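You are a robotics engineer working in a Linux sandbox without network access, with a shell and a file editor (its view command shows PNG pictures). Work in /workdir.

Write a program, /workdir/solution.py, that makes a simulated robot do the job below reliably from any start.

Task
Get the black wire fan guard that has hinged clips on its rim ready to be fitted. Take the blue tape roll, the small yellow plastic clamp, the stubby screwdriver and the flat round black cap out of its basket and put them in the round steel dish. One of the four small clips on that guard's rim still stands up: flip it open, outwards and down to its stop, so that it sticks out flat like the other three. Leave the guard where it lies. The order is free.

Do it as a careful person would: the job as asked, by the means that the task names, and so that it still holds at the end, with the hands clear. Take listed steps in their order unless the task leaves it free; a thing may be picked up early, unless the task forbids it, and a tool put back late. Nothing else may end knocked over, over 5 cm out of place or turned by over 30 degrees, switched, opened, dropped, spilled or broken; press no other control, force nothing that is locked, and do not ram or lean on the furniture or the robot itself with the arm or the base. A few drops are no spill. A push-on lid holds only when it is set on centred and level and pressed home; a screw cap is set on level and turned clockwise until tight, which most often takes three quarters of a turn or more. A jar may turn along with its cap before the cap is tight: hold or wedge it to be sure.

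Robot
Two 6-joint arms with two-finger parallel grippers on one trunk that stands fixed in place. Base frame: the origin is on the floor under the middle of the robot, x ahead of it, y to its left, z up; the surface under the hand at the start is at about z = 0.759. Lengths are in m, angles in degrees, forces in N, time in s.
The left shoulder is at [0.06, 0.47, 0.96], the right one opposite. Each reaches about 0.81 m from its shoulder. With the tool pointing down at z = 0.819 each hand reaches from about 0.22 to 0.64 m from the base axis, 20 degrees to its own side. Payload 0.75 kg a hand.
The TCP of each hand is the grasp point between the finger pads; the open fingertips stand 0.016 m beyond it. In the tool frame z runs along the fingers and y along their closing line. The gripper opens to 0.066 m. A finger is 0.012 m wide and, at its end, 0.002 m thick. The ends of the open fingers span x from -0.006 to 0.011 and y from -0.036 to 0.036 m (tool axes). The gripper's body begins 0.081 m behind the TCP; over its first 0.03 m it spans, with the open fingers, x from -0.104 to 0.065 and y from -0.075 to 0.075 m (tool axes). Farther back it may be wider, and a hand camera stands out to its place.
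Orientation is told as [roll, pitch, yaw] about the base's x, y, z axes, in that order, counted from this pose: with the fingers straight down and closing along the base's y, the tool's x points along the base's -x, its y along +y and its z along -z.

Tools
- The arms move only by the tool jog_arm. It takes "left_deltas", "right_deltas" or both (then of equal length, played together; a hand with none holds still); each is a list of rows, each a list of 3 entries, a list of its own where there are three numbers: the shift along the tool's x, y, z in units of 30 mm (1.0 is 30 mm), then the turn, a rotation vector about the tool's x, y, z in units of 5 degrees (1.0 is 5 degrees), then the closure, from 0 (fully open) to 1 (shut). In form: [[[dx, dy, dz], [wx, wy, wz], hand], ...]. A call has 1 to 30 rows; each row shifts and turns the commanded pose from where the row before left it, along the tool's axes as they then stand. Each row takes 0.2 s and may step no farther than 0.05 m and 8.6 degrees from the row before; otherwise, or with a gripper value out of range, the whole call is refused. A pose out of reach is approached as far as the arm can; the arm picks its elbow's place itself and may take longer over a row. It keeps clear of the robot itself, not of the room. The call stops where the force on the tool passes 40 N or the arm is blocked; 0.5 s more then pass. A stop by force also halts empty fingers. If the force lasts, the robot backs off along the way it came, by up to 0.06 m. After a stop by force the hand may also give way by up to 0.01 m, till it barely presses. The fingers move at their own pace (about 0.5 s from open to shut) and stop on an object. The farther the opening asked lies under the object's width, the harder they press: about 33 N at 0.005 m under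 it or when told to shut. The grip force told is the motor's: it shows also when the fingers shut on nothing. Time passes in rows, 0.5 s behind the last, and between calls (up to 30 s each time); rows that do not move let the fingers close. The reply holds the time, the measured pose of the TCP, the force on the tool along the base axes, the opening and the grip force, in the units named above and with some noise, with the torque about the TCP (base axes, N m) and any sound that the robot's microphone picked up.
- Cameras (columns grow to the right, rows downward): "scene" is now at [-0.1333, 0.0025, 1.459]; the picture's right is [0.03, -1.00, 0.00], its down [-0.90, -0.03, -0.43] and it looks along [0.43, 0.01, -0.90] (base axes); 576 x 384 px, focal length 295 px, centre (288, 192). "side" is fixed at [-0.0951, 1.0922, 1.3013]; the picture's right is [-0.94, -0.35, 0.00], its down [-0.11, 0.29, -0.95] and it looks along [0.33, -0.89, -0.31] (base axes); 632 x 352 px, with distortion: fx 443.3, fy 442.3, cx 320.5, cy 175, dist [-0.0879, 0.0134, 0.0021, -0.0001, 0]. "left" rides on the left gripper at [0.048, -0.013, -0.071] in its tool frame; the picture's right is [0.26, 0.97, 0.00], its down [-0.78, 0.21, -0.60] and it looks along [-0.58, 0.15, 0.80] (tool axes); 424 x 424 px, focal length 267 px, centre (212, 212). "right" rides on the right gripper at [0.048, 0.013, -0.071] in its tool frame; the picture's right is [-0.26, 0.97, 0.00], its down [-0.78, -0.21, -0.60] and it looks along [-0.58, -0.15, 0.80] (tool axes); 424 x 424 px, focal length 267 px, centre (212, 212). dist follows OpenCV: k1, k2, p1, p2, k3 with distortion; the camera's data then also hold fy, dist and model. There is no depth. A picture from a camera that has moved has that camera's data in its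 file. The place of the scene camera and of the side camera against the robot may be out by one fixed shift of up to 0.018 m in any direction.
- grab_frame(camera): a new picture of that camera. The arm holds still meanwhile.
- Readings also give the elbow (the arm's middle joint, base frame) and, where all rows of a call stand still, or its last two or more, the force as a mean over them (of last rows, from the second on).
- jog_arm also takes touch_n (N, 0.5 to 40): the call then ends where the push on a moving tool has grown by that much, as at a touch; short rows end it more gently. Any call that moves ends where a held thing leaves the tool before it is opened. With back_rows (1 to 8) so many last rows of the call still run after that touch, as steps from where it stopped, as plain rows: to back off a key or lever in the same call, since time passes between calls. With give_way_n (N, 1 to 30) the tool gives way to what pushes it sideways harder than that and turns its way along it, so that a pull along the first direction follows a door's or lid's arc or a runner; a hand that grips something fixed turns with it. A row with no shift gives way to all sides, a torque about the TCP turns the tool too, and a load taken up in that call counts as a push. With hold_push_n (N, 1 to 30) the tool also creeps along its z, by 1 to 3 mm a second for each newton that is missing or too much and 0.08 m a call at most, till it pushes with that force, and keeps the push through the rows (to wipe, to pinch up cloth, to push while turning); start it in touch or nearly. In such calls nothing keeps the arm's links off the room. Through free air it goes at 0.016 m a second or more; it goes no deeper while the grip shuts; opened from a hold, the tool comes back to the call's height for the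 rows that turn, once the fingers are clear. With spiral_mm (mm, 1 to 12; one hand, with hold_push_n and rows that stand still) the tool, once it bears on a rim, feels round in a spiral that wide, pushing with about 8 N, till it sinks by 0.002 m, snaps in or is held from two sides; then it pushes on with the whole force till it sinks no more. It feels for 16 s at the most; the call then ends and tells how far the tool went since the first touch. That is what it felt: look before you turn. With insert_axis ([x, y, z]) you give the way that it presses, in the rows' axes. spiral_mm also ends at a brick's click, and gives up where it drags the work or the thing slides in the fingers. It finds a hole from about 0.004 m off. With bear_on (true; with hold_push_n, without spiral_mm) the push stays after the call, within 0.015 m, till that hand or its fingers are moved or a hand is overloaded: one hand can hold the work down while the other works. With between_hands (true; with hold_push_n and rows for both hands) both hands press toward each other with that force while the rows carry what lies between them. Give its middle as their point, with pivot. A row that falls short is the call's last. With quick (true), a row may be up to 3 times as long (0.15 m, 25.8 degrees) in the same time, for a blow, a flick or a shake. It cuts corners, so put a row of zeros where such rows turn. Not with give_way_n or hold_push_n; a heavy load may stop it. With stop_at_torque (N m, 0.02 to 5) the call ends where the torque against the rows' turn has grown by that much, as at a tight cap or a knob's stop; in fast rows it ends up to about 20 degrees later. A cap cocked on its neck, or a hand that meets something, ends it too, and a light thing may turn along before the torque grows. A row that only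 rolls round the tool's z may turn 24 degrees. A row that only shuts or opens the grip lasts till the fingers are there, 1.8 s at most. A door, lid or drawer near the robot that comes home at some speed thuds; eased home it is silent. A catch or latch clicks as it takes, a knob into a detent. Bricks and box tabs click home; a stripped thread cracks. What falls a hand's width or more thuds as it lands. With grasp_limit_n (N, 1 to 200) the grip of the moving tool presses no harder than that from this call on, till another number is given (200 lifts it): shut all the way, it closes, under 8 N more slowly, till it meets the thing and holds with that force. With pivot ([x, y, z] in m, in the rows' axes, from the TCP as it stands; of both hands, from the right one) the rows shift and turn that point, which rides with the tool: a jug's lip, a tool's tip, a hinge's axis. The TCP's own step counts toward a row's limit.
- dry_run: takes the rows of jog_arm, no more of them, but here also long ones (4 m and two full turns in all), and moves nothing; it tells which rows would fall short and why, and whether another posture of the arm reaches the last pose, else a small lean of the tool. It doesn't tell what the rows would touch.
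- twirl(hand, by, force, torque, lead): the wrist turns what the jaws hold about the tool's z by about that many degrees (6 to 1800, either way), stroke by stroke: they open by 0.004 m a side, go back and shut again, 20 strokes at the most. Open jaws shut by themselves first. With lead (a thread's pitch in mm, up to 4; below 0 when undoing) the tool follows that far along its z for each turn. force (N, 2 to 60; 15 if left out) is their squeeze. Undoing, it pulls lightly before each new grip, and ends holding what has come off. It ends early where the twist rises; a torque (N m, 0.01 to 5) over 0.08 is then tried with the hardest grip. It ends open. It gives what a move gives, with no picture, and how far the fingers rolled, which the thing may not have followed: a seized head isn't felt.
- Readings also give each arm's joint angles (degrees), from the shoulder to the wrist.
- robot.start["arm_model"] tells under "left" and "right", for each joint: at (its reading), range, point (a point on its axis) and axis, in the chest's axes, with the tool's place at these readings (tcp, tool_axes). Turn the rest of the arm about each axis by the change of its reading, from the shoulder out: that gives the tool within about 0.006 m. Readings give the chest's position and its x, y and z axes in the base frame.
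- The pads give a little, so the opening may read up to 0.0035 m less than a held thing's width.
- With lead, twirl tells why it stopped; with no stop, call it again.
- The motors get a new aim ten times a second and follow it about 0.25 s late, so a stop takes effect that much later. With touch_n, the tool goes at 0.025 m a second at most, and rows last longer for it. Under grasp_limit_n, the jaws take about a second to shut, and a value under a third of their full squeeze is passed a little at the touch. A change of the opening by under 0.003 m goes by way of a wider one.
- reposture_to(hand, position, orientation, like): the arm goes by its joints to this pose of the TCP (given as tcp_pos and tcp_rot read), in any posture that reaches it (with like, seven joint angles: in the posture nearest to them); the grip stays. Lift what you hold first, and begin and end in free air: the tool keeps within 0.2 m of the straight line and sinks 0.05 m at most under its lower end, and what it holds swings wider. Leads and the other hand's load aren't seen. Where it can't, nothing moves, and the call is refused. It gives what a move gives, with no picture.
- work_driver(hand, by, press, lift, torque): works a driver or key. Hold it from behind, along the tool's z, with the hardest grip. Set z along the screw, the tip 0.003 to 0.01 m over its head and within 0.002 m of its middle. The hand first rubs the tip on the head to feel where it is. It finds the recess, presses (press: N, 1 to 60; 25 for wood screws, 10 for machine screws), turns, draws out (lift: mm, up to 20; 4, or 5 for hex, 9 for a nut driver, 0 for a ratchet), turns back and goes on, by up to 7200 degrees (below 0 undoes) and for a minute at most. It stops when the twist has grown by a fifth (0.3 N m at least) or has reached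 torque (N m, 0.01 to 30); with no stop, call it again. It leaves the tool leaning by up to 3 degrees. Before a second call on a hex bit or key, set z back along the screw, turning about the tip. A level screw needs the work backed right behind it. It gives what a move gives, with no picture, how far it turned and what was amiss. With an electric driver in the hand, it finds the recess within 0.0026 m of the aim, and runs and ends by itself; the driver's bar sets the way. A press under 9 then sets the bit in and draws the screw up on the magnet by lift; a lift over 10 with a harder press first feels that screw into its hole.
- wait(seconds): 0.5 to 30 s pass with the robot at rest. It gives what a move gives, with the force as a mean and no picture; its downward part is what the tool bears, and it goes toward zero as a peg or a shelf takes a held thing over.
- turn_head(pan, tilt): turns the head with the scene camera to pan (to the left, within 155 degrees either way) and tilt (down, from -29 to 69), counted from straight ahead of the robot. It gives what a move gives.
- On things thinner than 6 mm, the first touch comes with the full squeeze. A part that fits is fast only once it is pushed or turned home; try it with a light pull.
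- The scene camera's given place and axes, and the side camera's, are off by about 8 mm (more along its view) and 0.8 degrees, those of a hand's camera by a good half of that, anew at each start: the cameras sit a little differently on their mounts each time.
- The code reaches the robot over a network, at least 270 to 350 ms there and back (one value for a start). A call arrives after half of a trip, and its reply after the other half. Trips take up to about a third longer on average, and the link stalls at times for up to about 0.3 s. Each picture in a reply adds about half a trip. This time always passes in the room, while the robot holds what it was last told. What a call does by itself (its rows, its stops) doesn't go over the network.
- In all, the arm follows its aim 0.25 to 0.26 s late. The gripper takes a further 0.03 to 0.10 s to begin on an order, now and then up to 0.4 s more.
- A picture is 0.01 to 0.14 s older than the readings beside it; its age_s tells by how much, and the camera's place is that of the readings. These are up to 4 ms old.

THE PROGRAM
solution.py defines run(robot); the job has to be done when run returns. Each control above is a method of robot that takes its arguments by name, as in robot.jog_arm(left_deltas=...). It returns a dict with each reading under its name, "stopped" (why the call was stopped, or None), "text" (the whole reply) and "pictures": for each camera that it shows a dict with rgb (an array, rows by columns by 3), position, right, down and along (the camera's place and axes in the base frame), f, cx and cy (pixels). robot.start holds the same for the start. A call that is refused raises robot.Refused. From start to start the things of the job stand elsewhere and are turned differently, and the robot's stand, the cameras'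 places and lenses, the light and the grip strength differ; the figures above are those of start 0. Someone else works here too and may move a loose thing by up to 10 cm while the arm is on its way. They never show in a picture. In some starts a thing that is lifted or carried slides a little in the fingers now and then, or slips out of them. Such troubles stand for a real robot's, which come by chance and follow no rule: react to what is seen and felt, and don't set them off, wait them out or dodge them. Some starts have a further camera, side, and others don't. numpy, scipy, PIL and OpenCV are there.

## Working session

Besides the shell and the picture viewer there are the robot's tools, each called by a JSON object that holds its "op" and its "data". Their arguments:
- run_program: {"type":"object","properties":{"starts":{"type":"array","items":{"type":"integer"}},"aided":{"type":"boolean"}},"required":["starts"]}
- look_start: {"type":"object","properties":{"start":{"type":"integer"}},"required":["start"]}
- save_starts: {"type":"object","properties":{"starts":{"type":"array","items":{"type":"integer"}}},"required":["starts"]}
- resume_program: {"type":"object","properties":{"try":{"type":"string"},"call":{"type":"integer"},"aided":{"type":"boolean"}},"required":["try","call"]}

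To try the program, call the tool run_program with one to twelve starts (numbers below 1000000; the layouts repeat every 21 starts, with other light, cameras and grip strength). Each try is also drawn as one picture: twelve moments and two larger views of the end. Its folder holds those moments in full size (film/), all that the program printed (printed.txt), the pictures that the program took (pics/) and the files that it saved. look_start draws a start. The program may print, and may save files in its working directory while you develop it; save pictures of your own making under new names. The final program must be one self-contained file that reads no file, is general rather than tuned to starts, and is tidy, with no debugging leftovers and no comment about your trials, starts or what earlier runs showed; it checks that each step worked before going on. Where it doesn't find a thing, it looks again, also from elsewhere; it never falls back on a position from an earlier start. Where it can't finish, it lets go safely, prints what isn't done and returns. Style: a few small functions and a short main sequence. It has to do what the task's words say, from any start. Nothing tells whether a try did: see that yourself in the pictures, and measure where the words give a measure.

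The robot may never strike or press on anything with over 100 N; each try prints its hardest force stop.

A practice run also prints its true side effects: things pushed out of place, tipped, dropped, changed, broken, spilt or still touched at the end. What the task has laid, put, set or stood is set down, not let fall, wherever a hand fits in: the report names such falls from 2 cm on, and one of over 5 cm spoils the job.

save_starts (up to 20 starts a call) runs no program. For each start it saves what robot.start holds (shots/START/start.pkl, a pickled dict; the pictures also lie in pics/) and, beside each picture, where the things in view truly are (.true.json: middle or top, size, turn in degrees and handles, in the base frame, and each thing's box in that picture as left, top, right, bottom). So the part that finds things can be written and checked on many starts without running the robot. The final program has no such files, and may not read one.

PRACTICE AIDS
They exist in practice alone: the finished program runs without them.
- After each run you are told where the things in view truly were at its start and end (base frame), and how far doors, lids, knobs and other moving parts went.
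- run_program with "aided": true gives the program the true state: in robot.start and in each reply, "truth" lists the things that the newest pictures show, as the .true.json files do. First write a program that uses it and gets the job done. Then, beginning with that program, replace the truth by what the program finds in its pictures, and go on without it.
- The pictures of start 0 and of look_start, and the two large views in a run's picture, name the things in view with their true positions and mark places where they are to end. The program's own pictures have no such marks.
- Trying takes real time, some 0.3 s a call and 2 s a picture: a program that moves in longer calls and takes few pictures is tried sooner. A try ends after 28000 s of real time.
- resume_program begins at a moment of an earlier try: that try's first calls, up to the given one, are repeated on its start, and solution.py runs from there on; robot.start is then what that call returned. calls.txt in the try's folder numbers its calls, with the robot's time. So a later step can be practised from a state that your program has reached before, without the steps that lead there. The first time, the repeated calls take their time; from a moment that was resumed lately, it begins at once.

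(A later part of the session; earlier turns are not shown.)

{"op": "run_program", "data": {"starts": [100,101,102,103,104,105,106,107,108,109,110,111], "aided": false}}

```text
start 100: the program ran to its end; ended at 405 s after 224 calls; force stops 0; side effects: none; picture: runs/021_start100/film.png
truly, at the start (base frame, m): base cap middle [0.45, 0.13, 0.768], turned -90.0 degrees; steel parts dish middle [0.393, -0.161, 0.78], turned 166.0 degrees; plain yoke clamp middle [0.37, 0.13, 0.767], turned -45.0 degrees; insulating tape middle [0.36, 0.21, 0.773], turned -90.0 degrees; stubby screwdriver middle [0.44, 0.21, 0.779], turned 0.0 degrees; left front guard clip middle [0.377, 0.049, 0.815], turned to 0.0 degrees (shut 0.0, open 90.0); left back guard clip middle [0.3, 0.272, 0.797], turned to 90.0 degrees (shut 0.0, open 90.0); right back guard clip middle [0.468, 0.311, 0.797], turned to 90.0 degrees (shut 0.0, open 90.0); rear fan guard middle [0.41, 0.18, 0.784], turned 0.0 degrees; right front guard clip middle [0.549, 0.145, 0.797], turned to 90.0 degrees (shut 0.0, open 90.0)
truly, at the end (base frame, m): base cap middle [0.366, -0.181, 0.777], turned -106.0 degrees; steel parts dish middle [0.393, -0.161, 0.78], turned 165.0 degrees; plain yoke clamp middle [0.424, -0.133, 0.777], turned -106.0 degrees; insulating tape middle [0.406, -0.181, 0.788], turned -170.0 degrees; stubby screwdriver middle [0.399, -0.131, 0.79], turned -4.0 degrees; left front guard clip middle [0.378, 0.041, 0.797], turned to 90.0 degrees (shut 0.0, open 90.0); left back guard clip middle [0.298, 0.27, 0.797], turned to 90.0 degrees (shut 0.0, open 90.0); right back guard clip middle [0.465, 0.313, 0.797], turned to 90.0 degrees (shut 0.0, open 90.0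); rear fan guard middle [0.41, 0.181, 0.784], turned 1.0 degrees
truly, parts that move: left front guard clip turns from 0 (shut) to 90 (open) degrees: 0 at the start, 0 to 90 on the way, 90 at the end; left back guard clip turns from 0 (shut) to 90 (open) degrees: 90 at the start, 90 to 90 on the way, 90 at the end; right back guard clip turns from 0 (shut) to 90 (open) degrees: 90 at the start, 90 to 90 on the way, 90 at the end; right front guard clip turns from 0 (shut) to 90 (open) degrees: 90 at the start, 90 to 90 on the way, 90 at the end; meter switch turns from 0 (shut) to 90 (open) degrees: 0 at the start, 0 to 0 on the way, 0 at the end
Done.

start 101: the program ran to its end; ended at 396 s after 212 calls; force stops 0; side effects: none; picture: runs/021_start101/film.png
truly, at the start (base frame, m): base cap middle [0.4, 0.18, 0.768], turned -90.0 degrees; steel parts dish middle [0.411, -0.115, 0.78], turned 106.0 degrees; plain yoke clamp middle [0.32, 0.18, 0.767], turned -45.0 degrees; insulating tape middle [0.31, 0.26, 0.773], turned -90.0 degrees; stubby screwdriver middle [0.39, 0.26, 0.779], turned 0.0 degrees; left front guard clip middle [0.327, 0.099, 0.815], turned to 0.0 degrees (shut 0.0, open 90.0); right back guard clip middle [0.418, 0.361, 0.797], turned to 90.0 degrees (shut 0.0, open 90.0); rear fan guard middle [0.36, 0.23, 0.784], turned 0.0 degrees; right front guard clip middle [0.499, 0.195, 0.797], turned to 90.0 degrees (shut 0.0, open 90.0); left back guard clip middle [0.251, 0.322, 0.797], turned to 90.0 degrees (shut 0.0, open 90.0); motor screw middle [0.669, 0.197, 0.763], turned 93.0 degrees
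truly, at the end (base frame, m): base cap middle [0.443, -0.097, 0.777], turned -136.0 degrees; steel parts dish middle [0.411, -0.115, 0.78], turned 106.0 degrees; plain yoke clamp middle [0.374, -0.132, 0.777], turned -62.0 degrees; insulating tape middle [0.43, -0.13, 0.788], turned -107.0 degrees; stubby screwdriver middle [0.382, -0.112, 0.79], turned -105.0 degrees; left front guard clip middle [0.329, 0.096, 0.797], turned to 90.0 degrees (shut 0.0, open 90.0); left back guard clip middle [0.254, 0.326, 0.797], turned to 90.0 degrees (shut 0.0, open 90.0); right back guard clip middle [0.422, 0.365, 0.797], turned to 90.0 degrees (shut 0.0, open 90.0); rear fan guard middle [0.363, 0.235, 0.784], turned 0.0 degrees; fan propeller middle [0.582, -0.601, 0.778], turned -90.0 degrees; right front guard clip middle [0.502, 0.2, 0.797], turned to 90.0 degrees (shut 0.0, open 90.0)
truly, parts that move: left front guard clip turns from 0 (shut) to 90 (open) degrees: 0 at the start, 0 to 90 on the way, 90 at the end; right back guard clip turns from 0 (shut) to 90 (open) degrees: 90 at the start, 90 to 90 on the way, 90 at the end; right front guard clip turns from 0 (shut) to 90 (open) degrees: 90 at the start, 90 to 90 on the way, 90 at the end; left back guard clip turns from 0 (shut) to 90 (open) degrees: 90 at the start, 90 to 90 on the way, 90 at the end; meter switch turns from 0 (shut) to 90 (open) degrees: 0 at the start, 0 to 0 on the way, 0 at the end
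Done.

start 102: the program ran to its end; ended at 334 s after 172 calls; force stops 0; side effects: none; picture: runs/021_start102/film.png
truly, at the start (base frame, m): base cap middle [0.45, 0.08, 0.768], turned -90.0 degrees; steel parts dish middle [0.358, -0.114, 0.78], turned -96.0 degrees; plain yoke clamp middle [0.37, 0.08, 0.767], turned -45.0 degrees; insulating tape middle [0.36, 0.16, 0.773], turned -90.0 degrees; stubby screwdriver middle [0.44, 0.16, 0.779], turned 0.0 degrees; left front guard clip middle [0.377, -0.001, 0.815], turned to 0.0 degrees (shut 0.0, open 90.0); left back guard clip middle [0.301, 0.222, 0.797], turned to 90.0 degrees (shut 0.0, open 90.0); right back guard clip middle [0.468, 0.261, 0.797], turned to 90.0 degrees (shut 0.0, open 90.0); rear fan guard middle [0.41, 0.13, 0.784], turned 0.0 degrees; right front guard clip middle [0.549, 0.095, 0.797], turned to 90.0 degrees (shut 0.0, open 90.0); long self-tapping screw middle [0.679, 0.109, 0.763], turned -154.0 degrees; motor screw middle [0.719, 0.097, 0.763], turned 93.0 degrees
truly, at the end (base frame, m): base cap middle [0.37, -0.083, 0.777], turned -171.0 degrees; steel parts dish middle [0.358, -0.114, 0.78], turned -96.0 degrees; plain yoke clamp middle [0.349, -0.153, 0.777], turned 147.0 degrees; insulating tape middle [0.381, -0.114, 0.788], turned -86.0 degrees; stubby screwdriver middle [0.332, -0.126, 0.79], turned -81.0 degrees; left front guard clip middle [0.381, -0.011, 0.797], turned to 90.0 degrees (shut 0.0, open 90.0); right back guard clip middle [0.46, 0.263, 0.797], turned to 90.0 degrees (shut 0.0, open 90.0); left back guard clip middle [0.294, 0.215, 0.797], turned to 90.0 degrees (shut 0.0, open 90.0); fan propeller middle [0.632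, -0.701, 0.778], turned -90.0 degrees; meter switch middle [0.666, -0.41, 0.782], turned to 0.0 degrees (shut 0.0, open 90.0)
truly, parts that move: left front guard clip turns from 0 (shut) to 90 (open) degrees: 0 at the start, 0 to 90 on the way, 90 at the end; left back guard clip turns from 0 (shut) to 90 (open) degrees: 90 at the start, 90 to 90 on the way, 90 at the end; right back guard clip turns from 0 (shut) to 90 (open) degrees: 90 at the start, 90 to 90 on the way, 90 at the end; right front guard clip turns from 0 (shut) to 90 (open) degrees: 90 at the start, 90 to 90 on the way, 90 at the end; meter switch turns from 0 (shut) to 90 (open) degrees: 0 at the start, 0 to 0 on the way, 0 at the end
Done.

start 103: the program ran to its end; ended at 398 s after 209 calls; force stops 0; side effects: none; picture: runs/021_start103/film.png
truly, at the start (base frame, m): base cap middle [0.45, 0.13, 0.768], turned -90.0 degrees; steel parts dish middle [0.353, -0.182, 0.78], turned -34.0 degrees; plain yoke clamp middle [0.37, 0.13, 0.767], turned -45.0 degrees; insulating tape middle [0.36, 0.21, 0.773], turned -90.0 degrees; stubby screwdriver middle [0.44, 0.21, 0.779], turned 0.0 degrees; left front guard clip middle [0.377, 0.049, 0.815], turned to 0.0 degrees (shut 0.0, open 90.0); left back guard clip middle [0.301, 0.272, 0.797], turned to 90.0 degrees (shut 0.0, open 90.0); right back guard clip middle [0.468, 0.311, 0.797], turned to 90.0 degrees (shut 0.0, open 90.0); rear fan guard middle [0.41, 0.18, 0.784], turned 0.0 degrees; right front guard clip middle [0.549, 0.145, 0.797], turned to 90.0 degrees (shut 0.0, open 90.0); motor screw middle [0.719, 0.147, 0.763], turned 93.0 degrees
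truly, at the end (base frame, m): base cap middle [0.387, -0.172, 0.777], turned -144.0 degrees; steel parts dish middle [0.353, -0.182, 0.78], turned -34.0 degrees; plain yoke clamp middle [0.314, -0.19, 0.777], turned -134.0 degrees; insulating tape middle [0.35, -0.155, 0.788], turned 172.0 degrees; stubby screwdriver middle [0.333, -0.205, 0.79], turned 153.0 degrees; left front guard clip middle [0.373, 0.041, 0.797], turned to 90.0 degrees (shut 0.0, open 90.0); left back guard clip middle [0.304, 0.274, 0.797], turned to 90.0 degrees (shut 0.0, open 90.0); right back guard clip middle [0.472, 0.308, 0.797], turned to 90.0 degrees (shut 0.0, open 90.0); fan propeller middle [0.632, -0.651, 0.778], turned -90.0 degrees; rear fan guard middle [0.411, 0.18, 0.784], turned -1.0 degrees
truly, parts that move: left front guard clip turns from 0 (shut) to 90 (open) degrees: 0 at the start, 0 to 90 on the way, 90 at the end; left back guard clip turns from 0 (shut) to 90 (open) degrees: 90 at the start, 90 to 90 on the way, 90 at the end; right back guard clip turns from 0 (shut) to 90 (open) degrees: 90 at the start, 90 to 90 on the way, 90 at the end; right front guard clip turns from 0 (shut) to 90 (open) degrees: 90 at the start, 90 to 90 on the way, 90 at the end; meter switch turns from 0 (shut) to 90 (open) degrees: 0 at the start, 0 to 0 on the way, 0 at the end
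Done.

start 104: the program ran to its end; ended at 256 s after 125 calls; force stops 0; side effects: none; picture: runs/021_start104/film.png
truly, at the start (base frame, m): base cap middle [0.45, 0.18, 0.768], turned -90.0 degrees; steel parts dish middle [0.39, -0.05, 0.78], turned -20.0 degrees; plain yoke clamp middle [0.37, 0.18, 0.767], turned -45.0 degrees; insulating tape middle [0.36, 0.26, 0.773], turned -90.0 degrees; stubby screwdriver middle [0.44, 0.26, 0.779], turned 0.0 degrees; left front guard clip middle [0.377, 0.099, 0.815], turned to 0.0 degrees (shut 0.0, open 90.0); right back guard clip middle [0.468, 0.361, 0.797], turned to 90.0 degrees (shut 0.0, open 90.0); left back guard clip middle [0.301, 0.322, 0.797], turned to 90.0 degrees (shut 0.0, open 90.0); rear fan guard middle [0.41, 0.23, 0.784], turned 0.0 degrees; right front guard clip middle [0.549, 0.195, 0.797], turned to 90.0 degrees (shut 0.0, open 90.0); long self-tapping screw middle [0.679, 0.209, 0.763], turned -154.0 degrees; motor screw middle [0.719, 0.197, 0.763], turned 93.0 degrees; worn bearing middle [0.777, 0.392, 0.763], turned -90.0 degrees; front end shield middle [0.79, 0.301, 0.772], turned -38.0 degrees
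truly, at the end (base frame, m): base cap middle [0.39, -0.015, 0.777], turned -77.0 degrees; steel parts dish middle [0.39, -0.05, 0.78], turned -20.0 degrees; plain yoke clamp middle [0.387, -0.091, 0.777], turned -63.0 degrees; insulating tape middle [0.411, -0.043, 0.788], turned -77.0 degrees; stubby screwdriver middle [0.369, -0.067, 0.79], turned -63.0 degrees; left front guard clip middle [0.381, 0.09, 0.797], turned to 90.0 degrees (shut 0.0, open 90.0); left back guard clip middle [0.296, 0.318, 0.797], turned to 90.0 degrees (shut 0.0, open 90.0); right back guard clip middle [0.462, 0.363, 0.797], turned to 90.0 degrees (shut 0.0, open 90.0); rear fan guard middle [0.41, 0.231, 0.784], turned 2.0 degrees; fan propeller middle [0.632, -0.601, 0.778], turned -90.0 degrees
truly, parts that move: left front guard clip turns from 0 (shut) to 90 (open) degrees: 0 at the start, 0 to 90 on the way, 90 at the end; right back guard clip turns from 0 (shut) to 90 (open) degrees: 90 at the start, 90 to 90 on the way, 90 at the end; left back guard clip turns from 0 (shut) to 90 (open) degrees: 90 at the start, 90 to 90 on the way, 90 at the end; right front guard clip turns from 0 (shut) to 90 (open) degrees: 90 at the start, 90 to 90 on the way, 90 at the end; meter switch turns from 0 (shut) to 90 (open) degrees: 0 at the start, 0 to 0 on the way, 0 at the end
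Done.

start 105: the program ran to its end; ended at 387 s after 215 calls; force stops 0; side effects: none; picture: runs/021_start105/film.png
truly, at the start (base frame, m): base cap middle [0.4, 0.18, 0.768], turned -90.0 degrees; steel parts dish middle [0.338, -0.155, 0.78], turned -89.0 degrees; plain yoke clamp middle [0.32, 0.18, 0.767], turned -45.0 degrees; insulating tape middle [0.31, 0.26, 0.773], turned -90.0 degrees; stubby screwdriver middle [0.39, 0.26, 0.779], turned 0.0 degrees; left front guard clip middle [0.327, 0.099, 0.815], turned to 0.0 degrees (shut 0.0, open 90.0); right back guard clip middle [0.418, 0.361, 0.797], turned to 90.0 degrees (shut 0.0, open 90.0); rear fan guard middle [0.36, 0.23, 0.784], turned 0.0 degrees; long self-tapping screw middle [0.629, 0.209, 0.763], turned -154.0 degrees; motor screw middle [0.669, 0.197, 0.763], turned 93.0 degrees; worn bearing middle [0.727, 0.392, 0.763], turned -90.0 degrees; front end shield middle [0.74, 0.301, 0.772], turned -38.0 degrees
truly, at the end (base frame, m): base cap middle [0.344, -0.119, 0.777], turned -44.0 degrees; steel parts dish middle [0.337, -0.154, 0.78], turned -87.0 degrees; plain yoke clamp middle [0.324, -0.195, 0.777], turned -136.0 degrees; insulating tape middle [0.363, -0.154, 0.788], turned -132.0 degrees; stubby screwdriver middle [0.315, -0.174, 0.79], turned -60.0 degrees; left front guard clip middle [0.326, 0.092, 0.797], turned to 90.0 degrees (shut 0.0, open 90.0); rear fan guard middle [0.36, 0.231, 0.784], turned 0.0 degrees; fan propeller middle [0.582, -0.601, 0.778], turned -90.0 degrees; right front guard clip middle [0.499, 0.196, 0.797], turned to 90.0 degrees (shut 0.0, open 90.0)
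truly, parts that move: left front guard clip turns from 0 (shut) to 90 (open) degrees: 0 at the start, 0 to 90 on the way, 90 at the end; right back guard clip turns from 0 (shut) to 90 (open) degrees: 90 at the start, 90 to 90 on the way, 90 at the end; meter switch turns from 0 (shut) to 90 (open) degrees: 0 at the start, 0 to 0 on the way, 0 at the end; right front guard clip turns from 0 (shut) to 90 (open) degrees: 90 at the start, 90 to 90 on the way, 90 at the end; left back guard clip turns from 0 (shut) to 90 (open) degrees: 90 at the start, 90 to 90 on the way, 90 at the end
Done.

start 106: the program ran to its end; ended at 451 s after 237 calls; force stops 0; side effects: none; picture: runs/021_start106/film.png
truly, at the start (base frame, m): base cap middle [0.45, 0.13, 0.768], turned -90.0 degrees; steel parts dish middle [0.38, -0.127, 0.78], turned 98.0 degrees; plain yoke clamp middle [0.37, 0.13, 0.767], turned -45.0 degrees; insulating tape middle [0.36, 0.21, 0.773], turned -90.0 degrees; stubby screwdriver middle [0.44, 0.21, 0.779], turned 0.0 degrees; left front guard clip middle [0.377, 0.049, 0.815], turned to 0.0 degrees (shut 0.0, open 90.0); left back guard clip middle [0.301, 0.272, 0.797], turned to 90.0 degrees (shut 0.0, open 90.0); rear fan guard middle [0.41, 0.18, 0.784], turned 0.0 degrees; right back guard clip middle [0.468, 0.311, 0.797], turned to 90.0 degrees (shut 0.0, open 90.0); right front guard clip middle [0.549, 0.145, 0.797], turned to 90.0 degrees (shut 0.0, open 90.0)
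truly, at the end (base frame, m): base cap middle [0.391, -0.092, 0.777], turned -96.0 degrees; steel parts dish middle [0.378, -0.126, 0.78], turned 100.0 degrees; plain yoke clamp middle [0.365, -0.165, 0.776], turned 149.0 degrees; insulating tape middle [0.405, -0.123, 0.788], turned -164.0 degrees; stubby screwdriver middle [0.355, -0.141, 0.79], turned -59.0 degrees; left front guard clip middle [0.378, 0.039, 0.797], turned to 90.0 degrees (shut 0.0, open 90.0); left back guard clip middle [0.301, 0.269, 0.797], turned to 90.0 degrees (shut 0.0, open 90.0); right back guard clip middle [0.468, 0.309, 0.797], turned to 90.0 degrees (shut 0.0, open 90.0); rear fan guard middle [0.411, 0.179, 0.784], turned 1.0 degrees; fan propeller middle [0.632, -0.651, 0.778], turned -90.0 degrees
truly, parts that move: left front guard clip turns from 0 (shut) to 90 (open) degrees: 0 at the start, 0 to 90 on the way, 90 at the end; left back guard clip turns from 0 (shut) to 90 (open) degrees: 90 at the start, 90 to 90 on the way, 90 at the end; right back guard clip turns from 0 (shut) to 90 (open) degrees: 90 at the start, 90 to 90 on the way, 90 at the end; right front guard clip turns from 0 (shut) to 90 (open) degrees: 90 at the start, 90 to 90 on the way, 90 at the end; meter switch turns from 0 (shut) to 90 (open) degrees: 0 at the start, 0 to 0 on the way, 0 at the end
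Trouble: the yellow clamp is not in the fingers
Done.

start 107: the program ran to its end; ended at 605 s after 319 calls; force stops 0; side effects: none; picture: runs/021_start107/film.png
truly, at the start (base frame, m): base cap middle [0.45, 0.13, 0.768], turned -90.0 degrees; steel parts dish middle [0.461, -0.11, 0.78], turned 13.0 degrees; plain yoke clamp middle [0.37, 0.13, 0.767], turned -45.0 degrees; insulating tape middle [0.36, 0.21, 0.773], turned -90.0 degrees; stubby screwdriver middle [0.44, 0.21, 0.779], turned 0.0 degrees; left front guard clip middle [0.377, 0.049, 0.815], turned to 0.0 degrees (shut 0.0, open 90.0); right back guard clip middle [0.468, 0.311, 0.797], turned to 90.0 degrees (shut 0.0, open 90.0); left back guard clip middle [0.3, 0.272, 0.797], turned to 90.0 degrees (shut 0.0, open 90.0); rear fan guard middle [0.41, 0.18, 0.784], turned 0.0 degrees; right front guard clip middle [0.549, 0.145, 0.797], turned to 90.0 degrees (shut 0.0, open 90.0); worn bearing middle [0.777, 0.342, 0.763], turned -90.0 degrees
truly, at the end (base frame, m): base cap middle [0.491, -0.089, 0.777], turned -125.0 degrees; steel parts dish middle [0.461, -0.11, 0.78], turned 13.0 degrees; plain yoke clamp middle [0.431, -0.143, 0.776], turned -94.0 degrees; insulating tape middle [0.482, -0.124, 0.788], turned -69.0 degrees; stubby screwdriver middle [0.436, -0.115, 0.79], turned -92.0 degrees; left front guard clip middle [0.38, 0.041, 0.798], turned to 89.9 degrees (shut 0.0, open 90.0); left back guard clip middle [0.298, 0.27, 0.797], turned to 90.0 degrees (shut 0.0, open 90.0); right back guard clip middle [0.465, 0.313, 0.797], turned to 90.0 degrees (shut 0.0, open 90.0); rear fan guard middle [0.411, 0.182, 0.784], turned 2.0 degrees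; fan propeller middle [0.632, -0.651, 0.778], turned -90.0 degrees
truly, parts that move: left front guard clip turns from 0 (shut) to 90 (open) degrees: 0 at the start, 0 to 90 on the way, 89.9 at the end; right back guard clip turns from 0 (shut) to 90 (open) degrees: 90 at the start, 90 to 90 on the way, 90 at the end; left back guard clip turns from 0 (shut) to 90 (open) degrees: 90 at the start, 90 to 90 on the way, 90 at the end; right front guard clip turns from 0 (shut) to 90 (open) degrees: 90 at the start, 90 to 90 on the way, 90 at the end; meter switch turns from 0 (shut) to 90 (open) degrees: 0 at the start, 0 to 0 on the way, 0 at the end
Trouble: the stubby screwdriver has swivelled in the fingers
Trouble: the stubby screwdriver has swivelled in the fingers
Done.

start 108: the program ran to its end; ended at 395 s after 213 calls; force stops 0; side effects: none; picture: runs/021_start108/film.png
truly, at the start (base frame, m): base cap middle [0.45, 0.13, 0.768], turned -90.0 degrees; steel parts dish middle [0.417, -0.213, 0.78], turned -43.0 degrees; plain yoke clamp middle [0.37, 0.13, 0.767], turned -45.0 degrees; insulating tape middle [0.36, 0.21, 0.773], turned -90.0 degrees; stubby screwdriver middle [0.44, 0.21, 0.779], turned 0.0 degrees; left front guard clip middle [0.377, 0.049, 0.815], turned to 0.0 degrees (shut 0.0, open 90.0); left back guard clip middle [0.3, 0.272, 0.797], turned to 90.0 degrees (shut 0.0, open 90.0); rear fan guard middle [0.41, 0.18, 0.784], turned 0.0 degrees; right back guard clip middle [0.468, 0.311, 0.797], turned to 90.0 degrees (shut 0.0, open 90.0); right front guard clip middle [0.549, 0.145, 0.797], turned to 90.0 degrees (shut 0.0, open 90.0)
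truly, at the end (base frame, m): base cap middle [0.394, -0.236, 0.777], turned -106.0 degrees; steel parts dish middle [0.417, -0.213, 0.78], turned -43.0 degrees; plain yoke clamp middle [0.446, -0.188, 0.777], turned -89.0 degrees; insulating tape middle [0.431, -0.233, 0.788], turned -151.0 degrees; stubby screwdriver middle [0.423, -0.182, 0.79], turned -2.0 degrees; left front guard clip middle [0.376, 0.039, 0.797], turned to 90.0 degrees (shut 0.0, open 90.0); left back guard clip middle [0.3, 0.27, 0.797], turned to 90.0 degrees (shut 0.0, open 90.0); right back guard clip middle [0.467, 0.309, 0.797], turned to 90.0 degrees (shut 0.0, open 90.0); rear fan guard middle [0.41, 0.179, 0.784], turned 0.0 degrees; fan propeller middle [0.632, -0.651, 0.778], turned -90.0 degrees
truly, parts that move: left front guard clip turns from 0 (shut) to 90 (open) degrees: 0 at the start, 0 to 90 on the way, 90 at the end; left back guard clip turns from 0 (shut) to 90 (open) degrees: 90 at the start, 90 to 90 on the way, 90 at the end; right back guard clip turns from 0 (shut) to 90 (open) degrees: 90 at the start, 90 to 90 on the way, 90 at the end; right front guard clip turns from 0 (shut) to 90 (open) degrees: 90 at the start, 90 to 90 on the way, 90 at the end; meter switch turns from 0 (shut) to 90 (open) degrees: 0 at the start, 0 to 0 on the way, 0 at the end
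Done.

start 109: the program ran to its end; ended at 368 s after 184 calls; force stops 0; side effects: none; picture: runs/021_start109/film.png
truly, at the start (base frame, m): base cap middle [0.4, 0.18, 0.768], turned -90.0 degrees; steel parts dish middle [0.29, -0.135, 0.78], turned -178.0 degrees; plain yoke clamp middle [0.32, 0.18, 0.767], turned -45.0 degrees; insulating tape middle [0.31, 0.26, 0.773], turned -90.0 degrees; stubby screwdriver middle [0.39, 0.26, 0.779], turned 0.0 degrees; left front guard clip middle [0.327, 0.099, 0.815], turned to 0.0 degrees (shut 0.0, open 90.0); right back guard clip middle [0.418, 0.361, 0.797], turned to 90.0 degrees (shut 0.0, open 90.0); left back guard clip middle [0.251, 0.322, 0.797], turned to 90.0 degrees (shut 0.0, open 90.0); rear fan guard middle [0.36, 0.23, 0.784], turned 0.0 degrees; right front guard clip middle [0.499, 0.195, 0.797], turned to 90.0 degrees (shut 0.0, open 90.0); long self-tapping screw middle [0.629, 0.209, 0.763], turned -154.0 degrees; worn bearing middle [0.727, 0.392, 0.763], turned -90.0 degrees; motor screw middle [0.669, 0.197, 0.763], turned 93.0 degrees; front end shield middle [0.74, 0.301, 0.772], turned -38.0 degrees; meter switch middle [0.616, -0.31, 0.782], turned to 0.0 degrees (shut 0.0, open 90.0)
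truly, at the end (base frame, m): base cap middle [0.322, -0.14, 0.777], turned -48.0 degrees; steel parts dish middle [0.288, -0.134, 0.78], turned -178.0 degrees; plain yoke clamp middle [0.247, -0.12, 0.777], turned -112.0 degrees; insulating tape middle [0.279, -0.154, 0.787], turned -131.0 degrees; stubby screwdriver middle [0.271, -0.111, 0.783], turned -149.0 degrees; left front guard clip middle [0.329, 0.092, 0.797], turned to 90.0 degrees (shut 0.0, open 90.0); right back guard clip middle [0.412, 0.365, 0.797], turned to 90.0 degrees (shut 0.0, open 90.0); left back guard clip middle [0.246, 0.32, 0.797], turned to 90.0 degrees (shut 0.0, open 90.0); fan propeller middle [0.582, -0.601, 0.778], turned -90.0 degrees; rear fan guard middle [0.359, 0.232, 0.784], turned 2.0 degrees; right front guard clip middle [0.499, 0.202, 0.797], turned to 90.0 degrees (shut 0.0, open 90.0); meter switch middle [0.616, -0.31, 0.782], turned to 0.0 degrees (shut 0.0, open 90.0)
truly, parts that move: left front guard clip turns from 0 (shut) to 90 (open) degrees: 0 at the start, 0 to 90 on the way, 90 at the end; right back guard clip turns from 0 (shut) to 90 (open) degrees: 90 at the start, 90 to 90 on the way, 90 at the end; left back guard clip turns from 0 (shut) to 90 (open) degrees: 90 at the start, 90 to 90 on the way, 90 at the end; right front guard clip turns from 0 (shut) to 90 (open) degrees: 90 at the start, 90 to 90 on the way, 90 at the end; meter switch turns from 0 (shut) to 90 (open) degrees: 0 at the start, 0 to 0 on the way, 0 at the end
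Trouble: the right arm stopped: stopped in row 9 (right hand): the held thing left the tool; the commanded pose is now the measured one
Done.

start 110: the program ran to its end; ended at 450 s after 238 calls; force stops 0; side effects: none; picture: runs/021_start110/film.png
truly, at the start (base frame, m): base cap middle [0.4, 0.13, 0.768], turned -90.0 degrees; steel parts dish middle [0.425, -0.105, 0.78], turned 167.0 degrees; plain yoke clamp middle [0.32, 0.13, 0.767], turned -45.0 degrees; insulating tape middle [0.31, 0.21, 0.773], turned -90.0 degrees; stubby screwdriver middle [0.39, 0.21, 0.779], turned 0.0 degrees; left front guard clip middle [0.327, 0.049, 0.815], turned to 0.0 degrees (shut 0.0, open 90.0); right front guard clip middle [0.499, 0.145, 0.797], turned to 90.0 degrees (shut 0.0, open 90.0); left back guard clip middle [0.25, 0.272, 0.797], turned to 90.0 degrees (shut 0.0, open 90.0); rear fan guard middle [0.36, 0.18, 0.784], turned 0.0 degrees; right back guard clip middle [0.418, 0.311, 0.797], turned to 90.0 degrees (shut 0.0, open 90.0); motor screw middle [0.669, 0.147, 0.763], turned 93.0 degrees
truly, at the end (base frame, m): base cap middle [0.446, -0.082, 0.777], turned -151.0 degrees; steel parts dish middle [0.425, -0.105, 0.78], turned 167.0 degrees; plain yoke clamp middle [0.399, -0.135, 0.776], turned -90.0 degrees; insulating tape middle [0.453, -0.119, 0.788], turned -107.0 degrees; stubby screwdriver middle [0.4, -0.115, 0.786], turned -84.0 degrees; left front guard clip middle [0.326, 0.042, 0.797], turned to 90.0 degrees (shut 0.0, open 90.0); right back guard clip middle [0.417, 0.312, 0.797], turned to 90.0 degrees (shut 0.0, open 90.0); left back guard clip middle [0.249, 0.272, 0.797], turned to 90.0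 degrees (shut 0.0, open 90.0); fan propeller middle [0.582, -0.651, 0.778], turned -90.0 degrees; meter switch middle [0.616, -0.36, 0.782], turned to 0.0 degrees (shut 0.0, open 90.0); rear fan guard middle [0.36, 0.181, 0.784], turned 0.0 degrees
truly, parts that move: left front guard clip turns from 0 (shut) to 90 (open) degrees: 0 at the start, 0 to 90 on the way, 90 at the end; right front guard clip turns from 0 (shut) to 90 (open) degrees: 90 at the start, 90 to 90 on the way, 90 at the end; left back guard clip turns from 0 (shut) to 90 (open) degrees: 90 at the start, 90 to 90 on the way, 90 at the end; right back guard clip turns from 0 (shut) to 90 (open) degrees: 90 at the start, 90 to 90 on the way, 90 at the end; meter switch turns from 0 (shut) to 90 (open) degrees: 0 at the start, 0 to 0 on the way, 0 at the end
Trouble: the left arm stopped: stopped in row 9 (left hand): the held thing left the tool; the commanded pose is now the measured one
Done.

start 111: the program ran to its end; ended at 204 s after 113 calls; force stops 0; side effects: none; picture: runs/021_start111/film.png
truly, at the start (base frame, m): base cap middle [0.4, -0.12, 0.768], turned -90.0 degrees; steel parts dish middle [0.401, -0.419, 0.78], turned 49.0 degrees; plain yoke clamp middle [0.32, -0.12, 0.767], turned -45.0 degrees; insulating tape middle [0.31, -0.04, 0.773], turned -90.0 degrees; stubby screwdriver middle [0.39, -0.04, 0.779], turned 0.0 degrees; left front guard clip middle [0.327, -0.201, 0.815], turned to 0.0 degrees (shut 0.0, open 90.0); right back guard clip middle [0.418, 0.061, 0.797], turned to 90.0 degrees (shut 0.0, open 90.0); left back guard clip middle [0.25, 0.022, 0.797], turned to 90.0 degrees (shut 0.0, open 90.0); rear fan guard middle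 [0.36, -0.07, 0.784], turned 0.0 degrees; right front guard clip middle [0.499, -0.105, 0.797], turned to 90.0 degrees (shut 0.0, open 90.0); long self-tapping screw middle [0.629, -0.09, 0.763], turned -154.0 degrees; motor screw middle [0.669, -0.103, 0.763], turned 93.0 degrees; front end shield middle [0.74, 0.001, 0.772], turned -38.0 degrees; worn bearing middle [0.727, 0.092, 0.763], turned -90.0 degrees
truly, at the end (base frame, m): base cap middle [0.429, -0.395, 0.777], turned -91.0 degrees; steel parts dish middle [0.402, -0.418, 0.78], turned 48.0 degrees; plain yoke clamp middle [0.372, -0.446, 0.777], turned 176.0 degrees; insulating tape middle [0.421, -0.429, 0.788], turned -44.0 degrees; stubby screwdriver middle [0.372, -0.422, 0.79], turned -92.0 degrees; left front guard clip middle [0.326, -0.209, 0.797], turned to 90.0 degrees (shut 0.0, open 90.0); motor cover middle [0.6, 0.749, 0.813], turned -90.0 degrees; meter switch middle [0.616, -0.61, 0.782], turned to 0.0 degrees (shut 0.0, open 90.0)
truly, parts that move: left front guard clip turns from 0 (shut) to 90 (open) degrees: 0 at the start, 0 to 90 on the way, 90 at the end; right back guard clip turns from 0 (shut) to 90 (open) degrees: 90 at the start, 90 to 90 on the way, 90 at the end; left back guard clip turns from 0 (shut) to 90 (open) degrees: 90 at the start, 90 to 90 on the way, 90 at the end; right front guard clip turns from 0 (shut) to 90 (open) degrees: 90 at the start, 90 to 90 on the way, 90 at the end; meter switch turns from 0 (shut) to 90 (open) degrees: 0 at the start, 0 to 0 on the way, 0 at the end
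Done.
```

```bash
cd /workdir; for s in 109 110; do echo == $s; grep -n "PRINT\|STOP\|SOUND\|PLAN" runs/021_start$s/dev.txt | cut -c1-230; done; cat tools/show.sh
```

```text
== 109
46:[23 52s] PLAN black cap (left (0.0 0.4) [0.3992 0.19   4.7124] [ 0.3122 -0.1197  5.4978])
75:[48 98s] PLAN yellow clamp (left (0.0 0.4) [0.3212 0.1792 5.5478] [ 0.2438 -0.1292  4.4214])
105:[73 148s] PLAN stubby screwdriver (left (0.0 0.0) [0.3656 0.264  0.1118] [0.306  0.0165 5.236 ])
132:[97 192s] PLAN stubby screwdriver (right (3.1416 0.0) [0.306  0.0165 5.236 ] [ 0.2824 -0.0949  3.6652])
136:[100 202s] PLAN stubby screwdriver (right (3.1416 0.0) [ 0.2972  0.0261 11.3574] [ 0.2824 -0.0949  3.6652])
146:[109 217s] STOPPED stopped in row 9 (right hand): the held thing left the tool; the commanded pose is now the measured one | time_s: 217.1;left_tcp_pos: [0.2774, 0.5215, 0.9931];left_tcp_rot: [-1.3, 0.9, 0.1];left_ft_force: [-
147:[109 217s] PRINT Trouble: the right arm stopped: stopped in row 9 (right hand): the held thing left the tool; the commanded pose is now the measured one
189:[131 264s] PLAN stubby screwdriver (right (3.1416 0.4) [0.3545 0.0522 5.0242] [ 0.2824 -0.0949  3.6652])
193:[134 274s] PLAN stubby screwdriver (right (3.1416 0.4) [0.3465 0.063  4.9742] [ 0.2824 -0.0949  3.6652])
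222:[159 314s] PLAN tape roll (left (0.0 0.4) [0.304  0.256  5.7596] [ 0.2832 -0.1535  5.236 ])
252:[184 368s] PRINT Done.
== 110
46:[23 53s] PLAN black cap (left (0.0 0.0) [0.384  0.12   4.7124] [ 0.2735 -0.024   4.7124])
69:[43 87s] PLAN black cap (right (0.0 0.4) [ 0.2735 -0.024   7.3304] [ 0.4262 -0.0989  6.2832])
99:[69 133s] PLAN yellow clamp (left (0.0 0.0) [0.3044 0.1208 5.4978] [ 0.2995 -0.0245  4.6832])
124:[91 174s] PLAN yellow clamp (right (3.1416 0.0) [ 0.2995 -0.0245  4.6832] [ 0.3733 -0.149   4.6832])
156:[118 219s] PLAN stubby screwdriver (left (0.0 0.0) [0.358  0.2004 0.    ] [ 0.275  -0.0245  4.7124])
167:[128 240s] STOPPED stopped in row 9 (left hand): the held thing left the tool; the commanded pose is now the measured one | time_s: 239.6;left_tcp_pos: [0.3774, 0.2153, 0.899];left_tcp_rot: [0.6, 0.0, -3.2];left_ft_force: [5.4
168:[128 240s] PRINT Trouble: the left arm stopped: stopped in row 9 (left hand): the held thing left the tool; the commanded pose is now the measured one
202:[144 274s] PLAN stubby screwdriver (left (0.0 0.0) [0.336  0.25   5.8096] [ 0.274  -0.0225  4.7124])
226:[165 313s] PLAN stubby screwdriver (right (3.1416 0.2) [ 0.274  -0.0225  4.7124] [ 0.373  -0.101   4.7124])
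256:[191 361s] PLAN tape roll (left (3.1416 0.0) [0.296  0.202  2.3562] [ 0.2845 -0.035   7.5922])
281:[213 402s] PLAN tape roll (right (0.0 0.0) [ 0.2845 -0.035  13.6136] [ 0.4197 -0.1334  8.1158])
311:[238 450s] PRINT Done.
#!/bin/bash
# show.sh run from to  : compact log
awk -v a=${2:-0} -v b=${3:-9999} '{n=$1; gsub(/\[/,"",n); if(n+0>=a && n+0<=b) print}' runs/$1/dev.txt | sed -E "s/'(centre|yaw|tilt|now|n)': //g; s/ +/ /g" | cut -c1-${W:-200}
```

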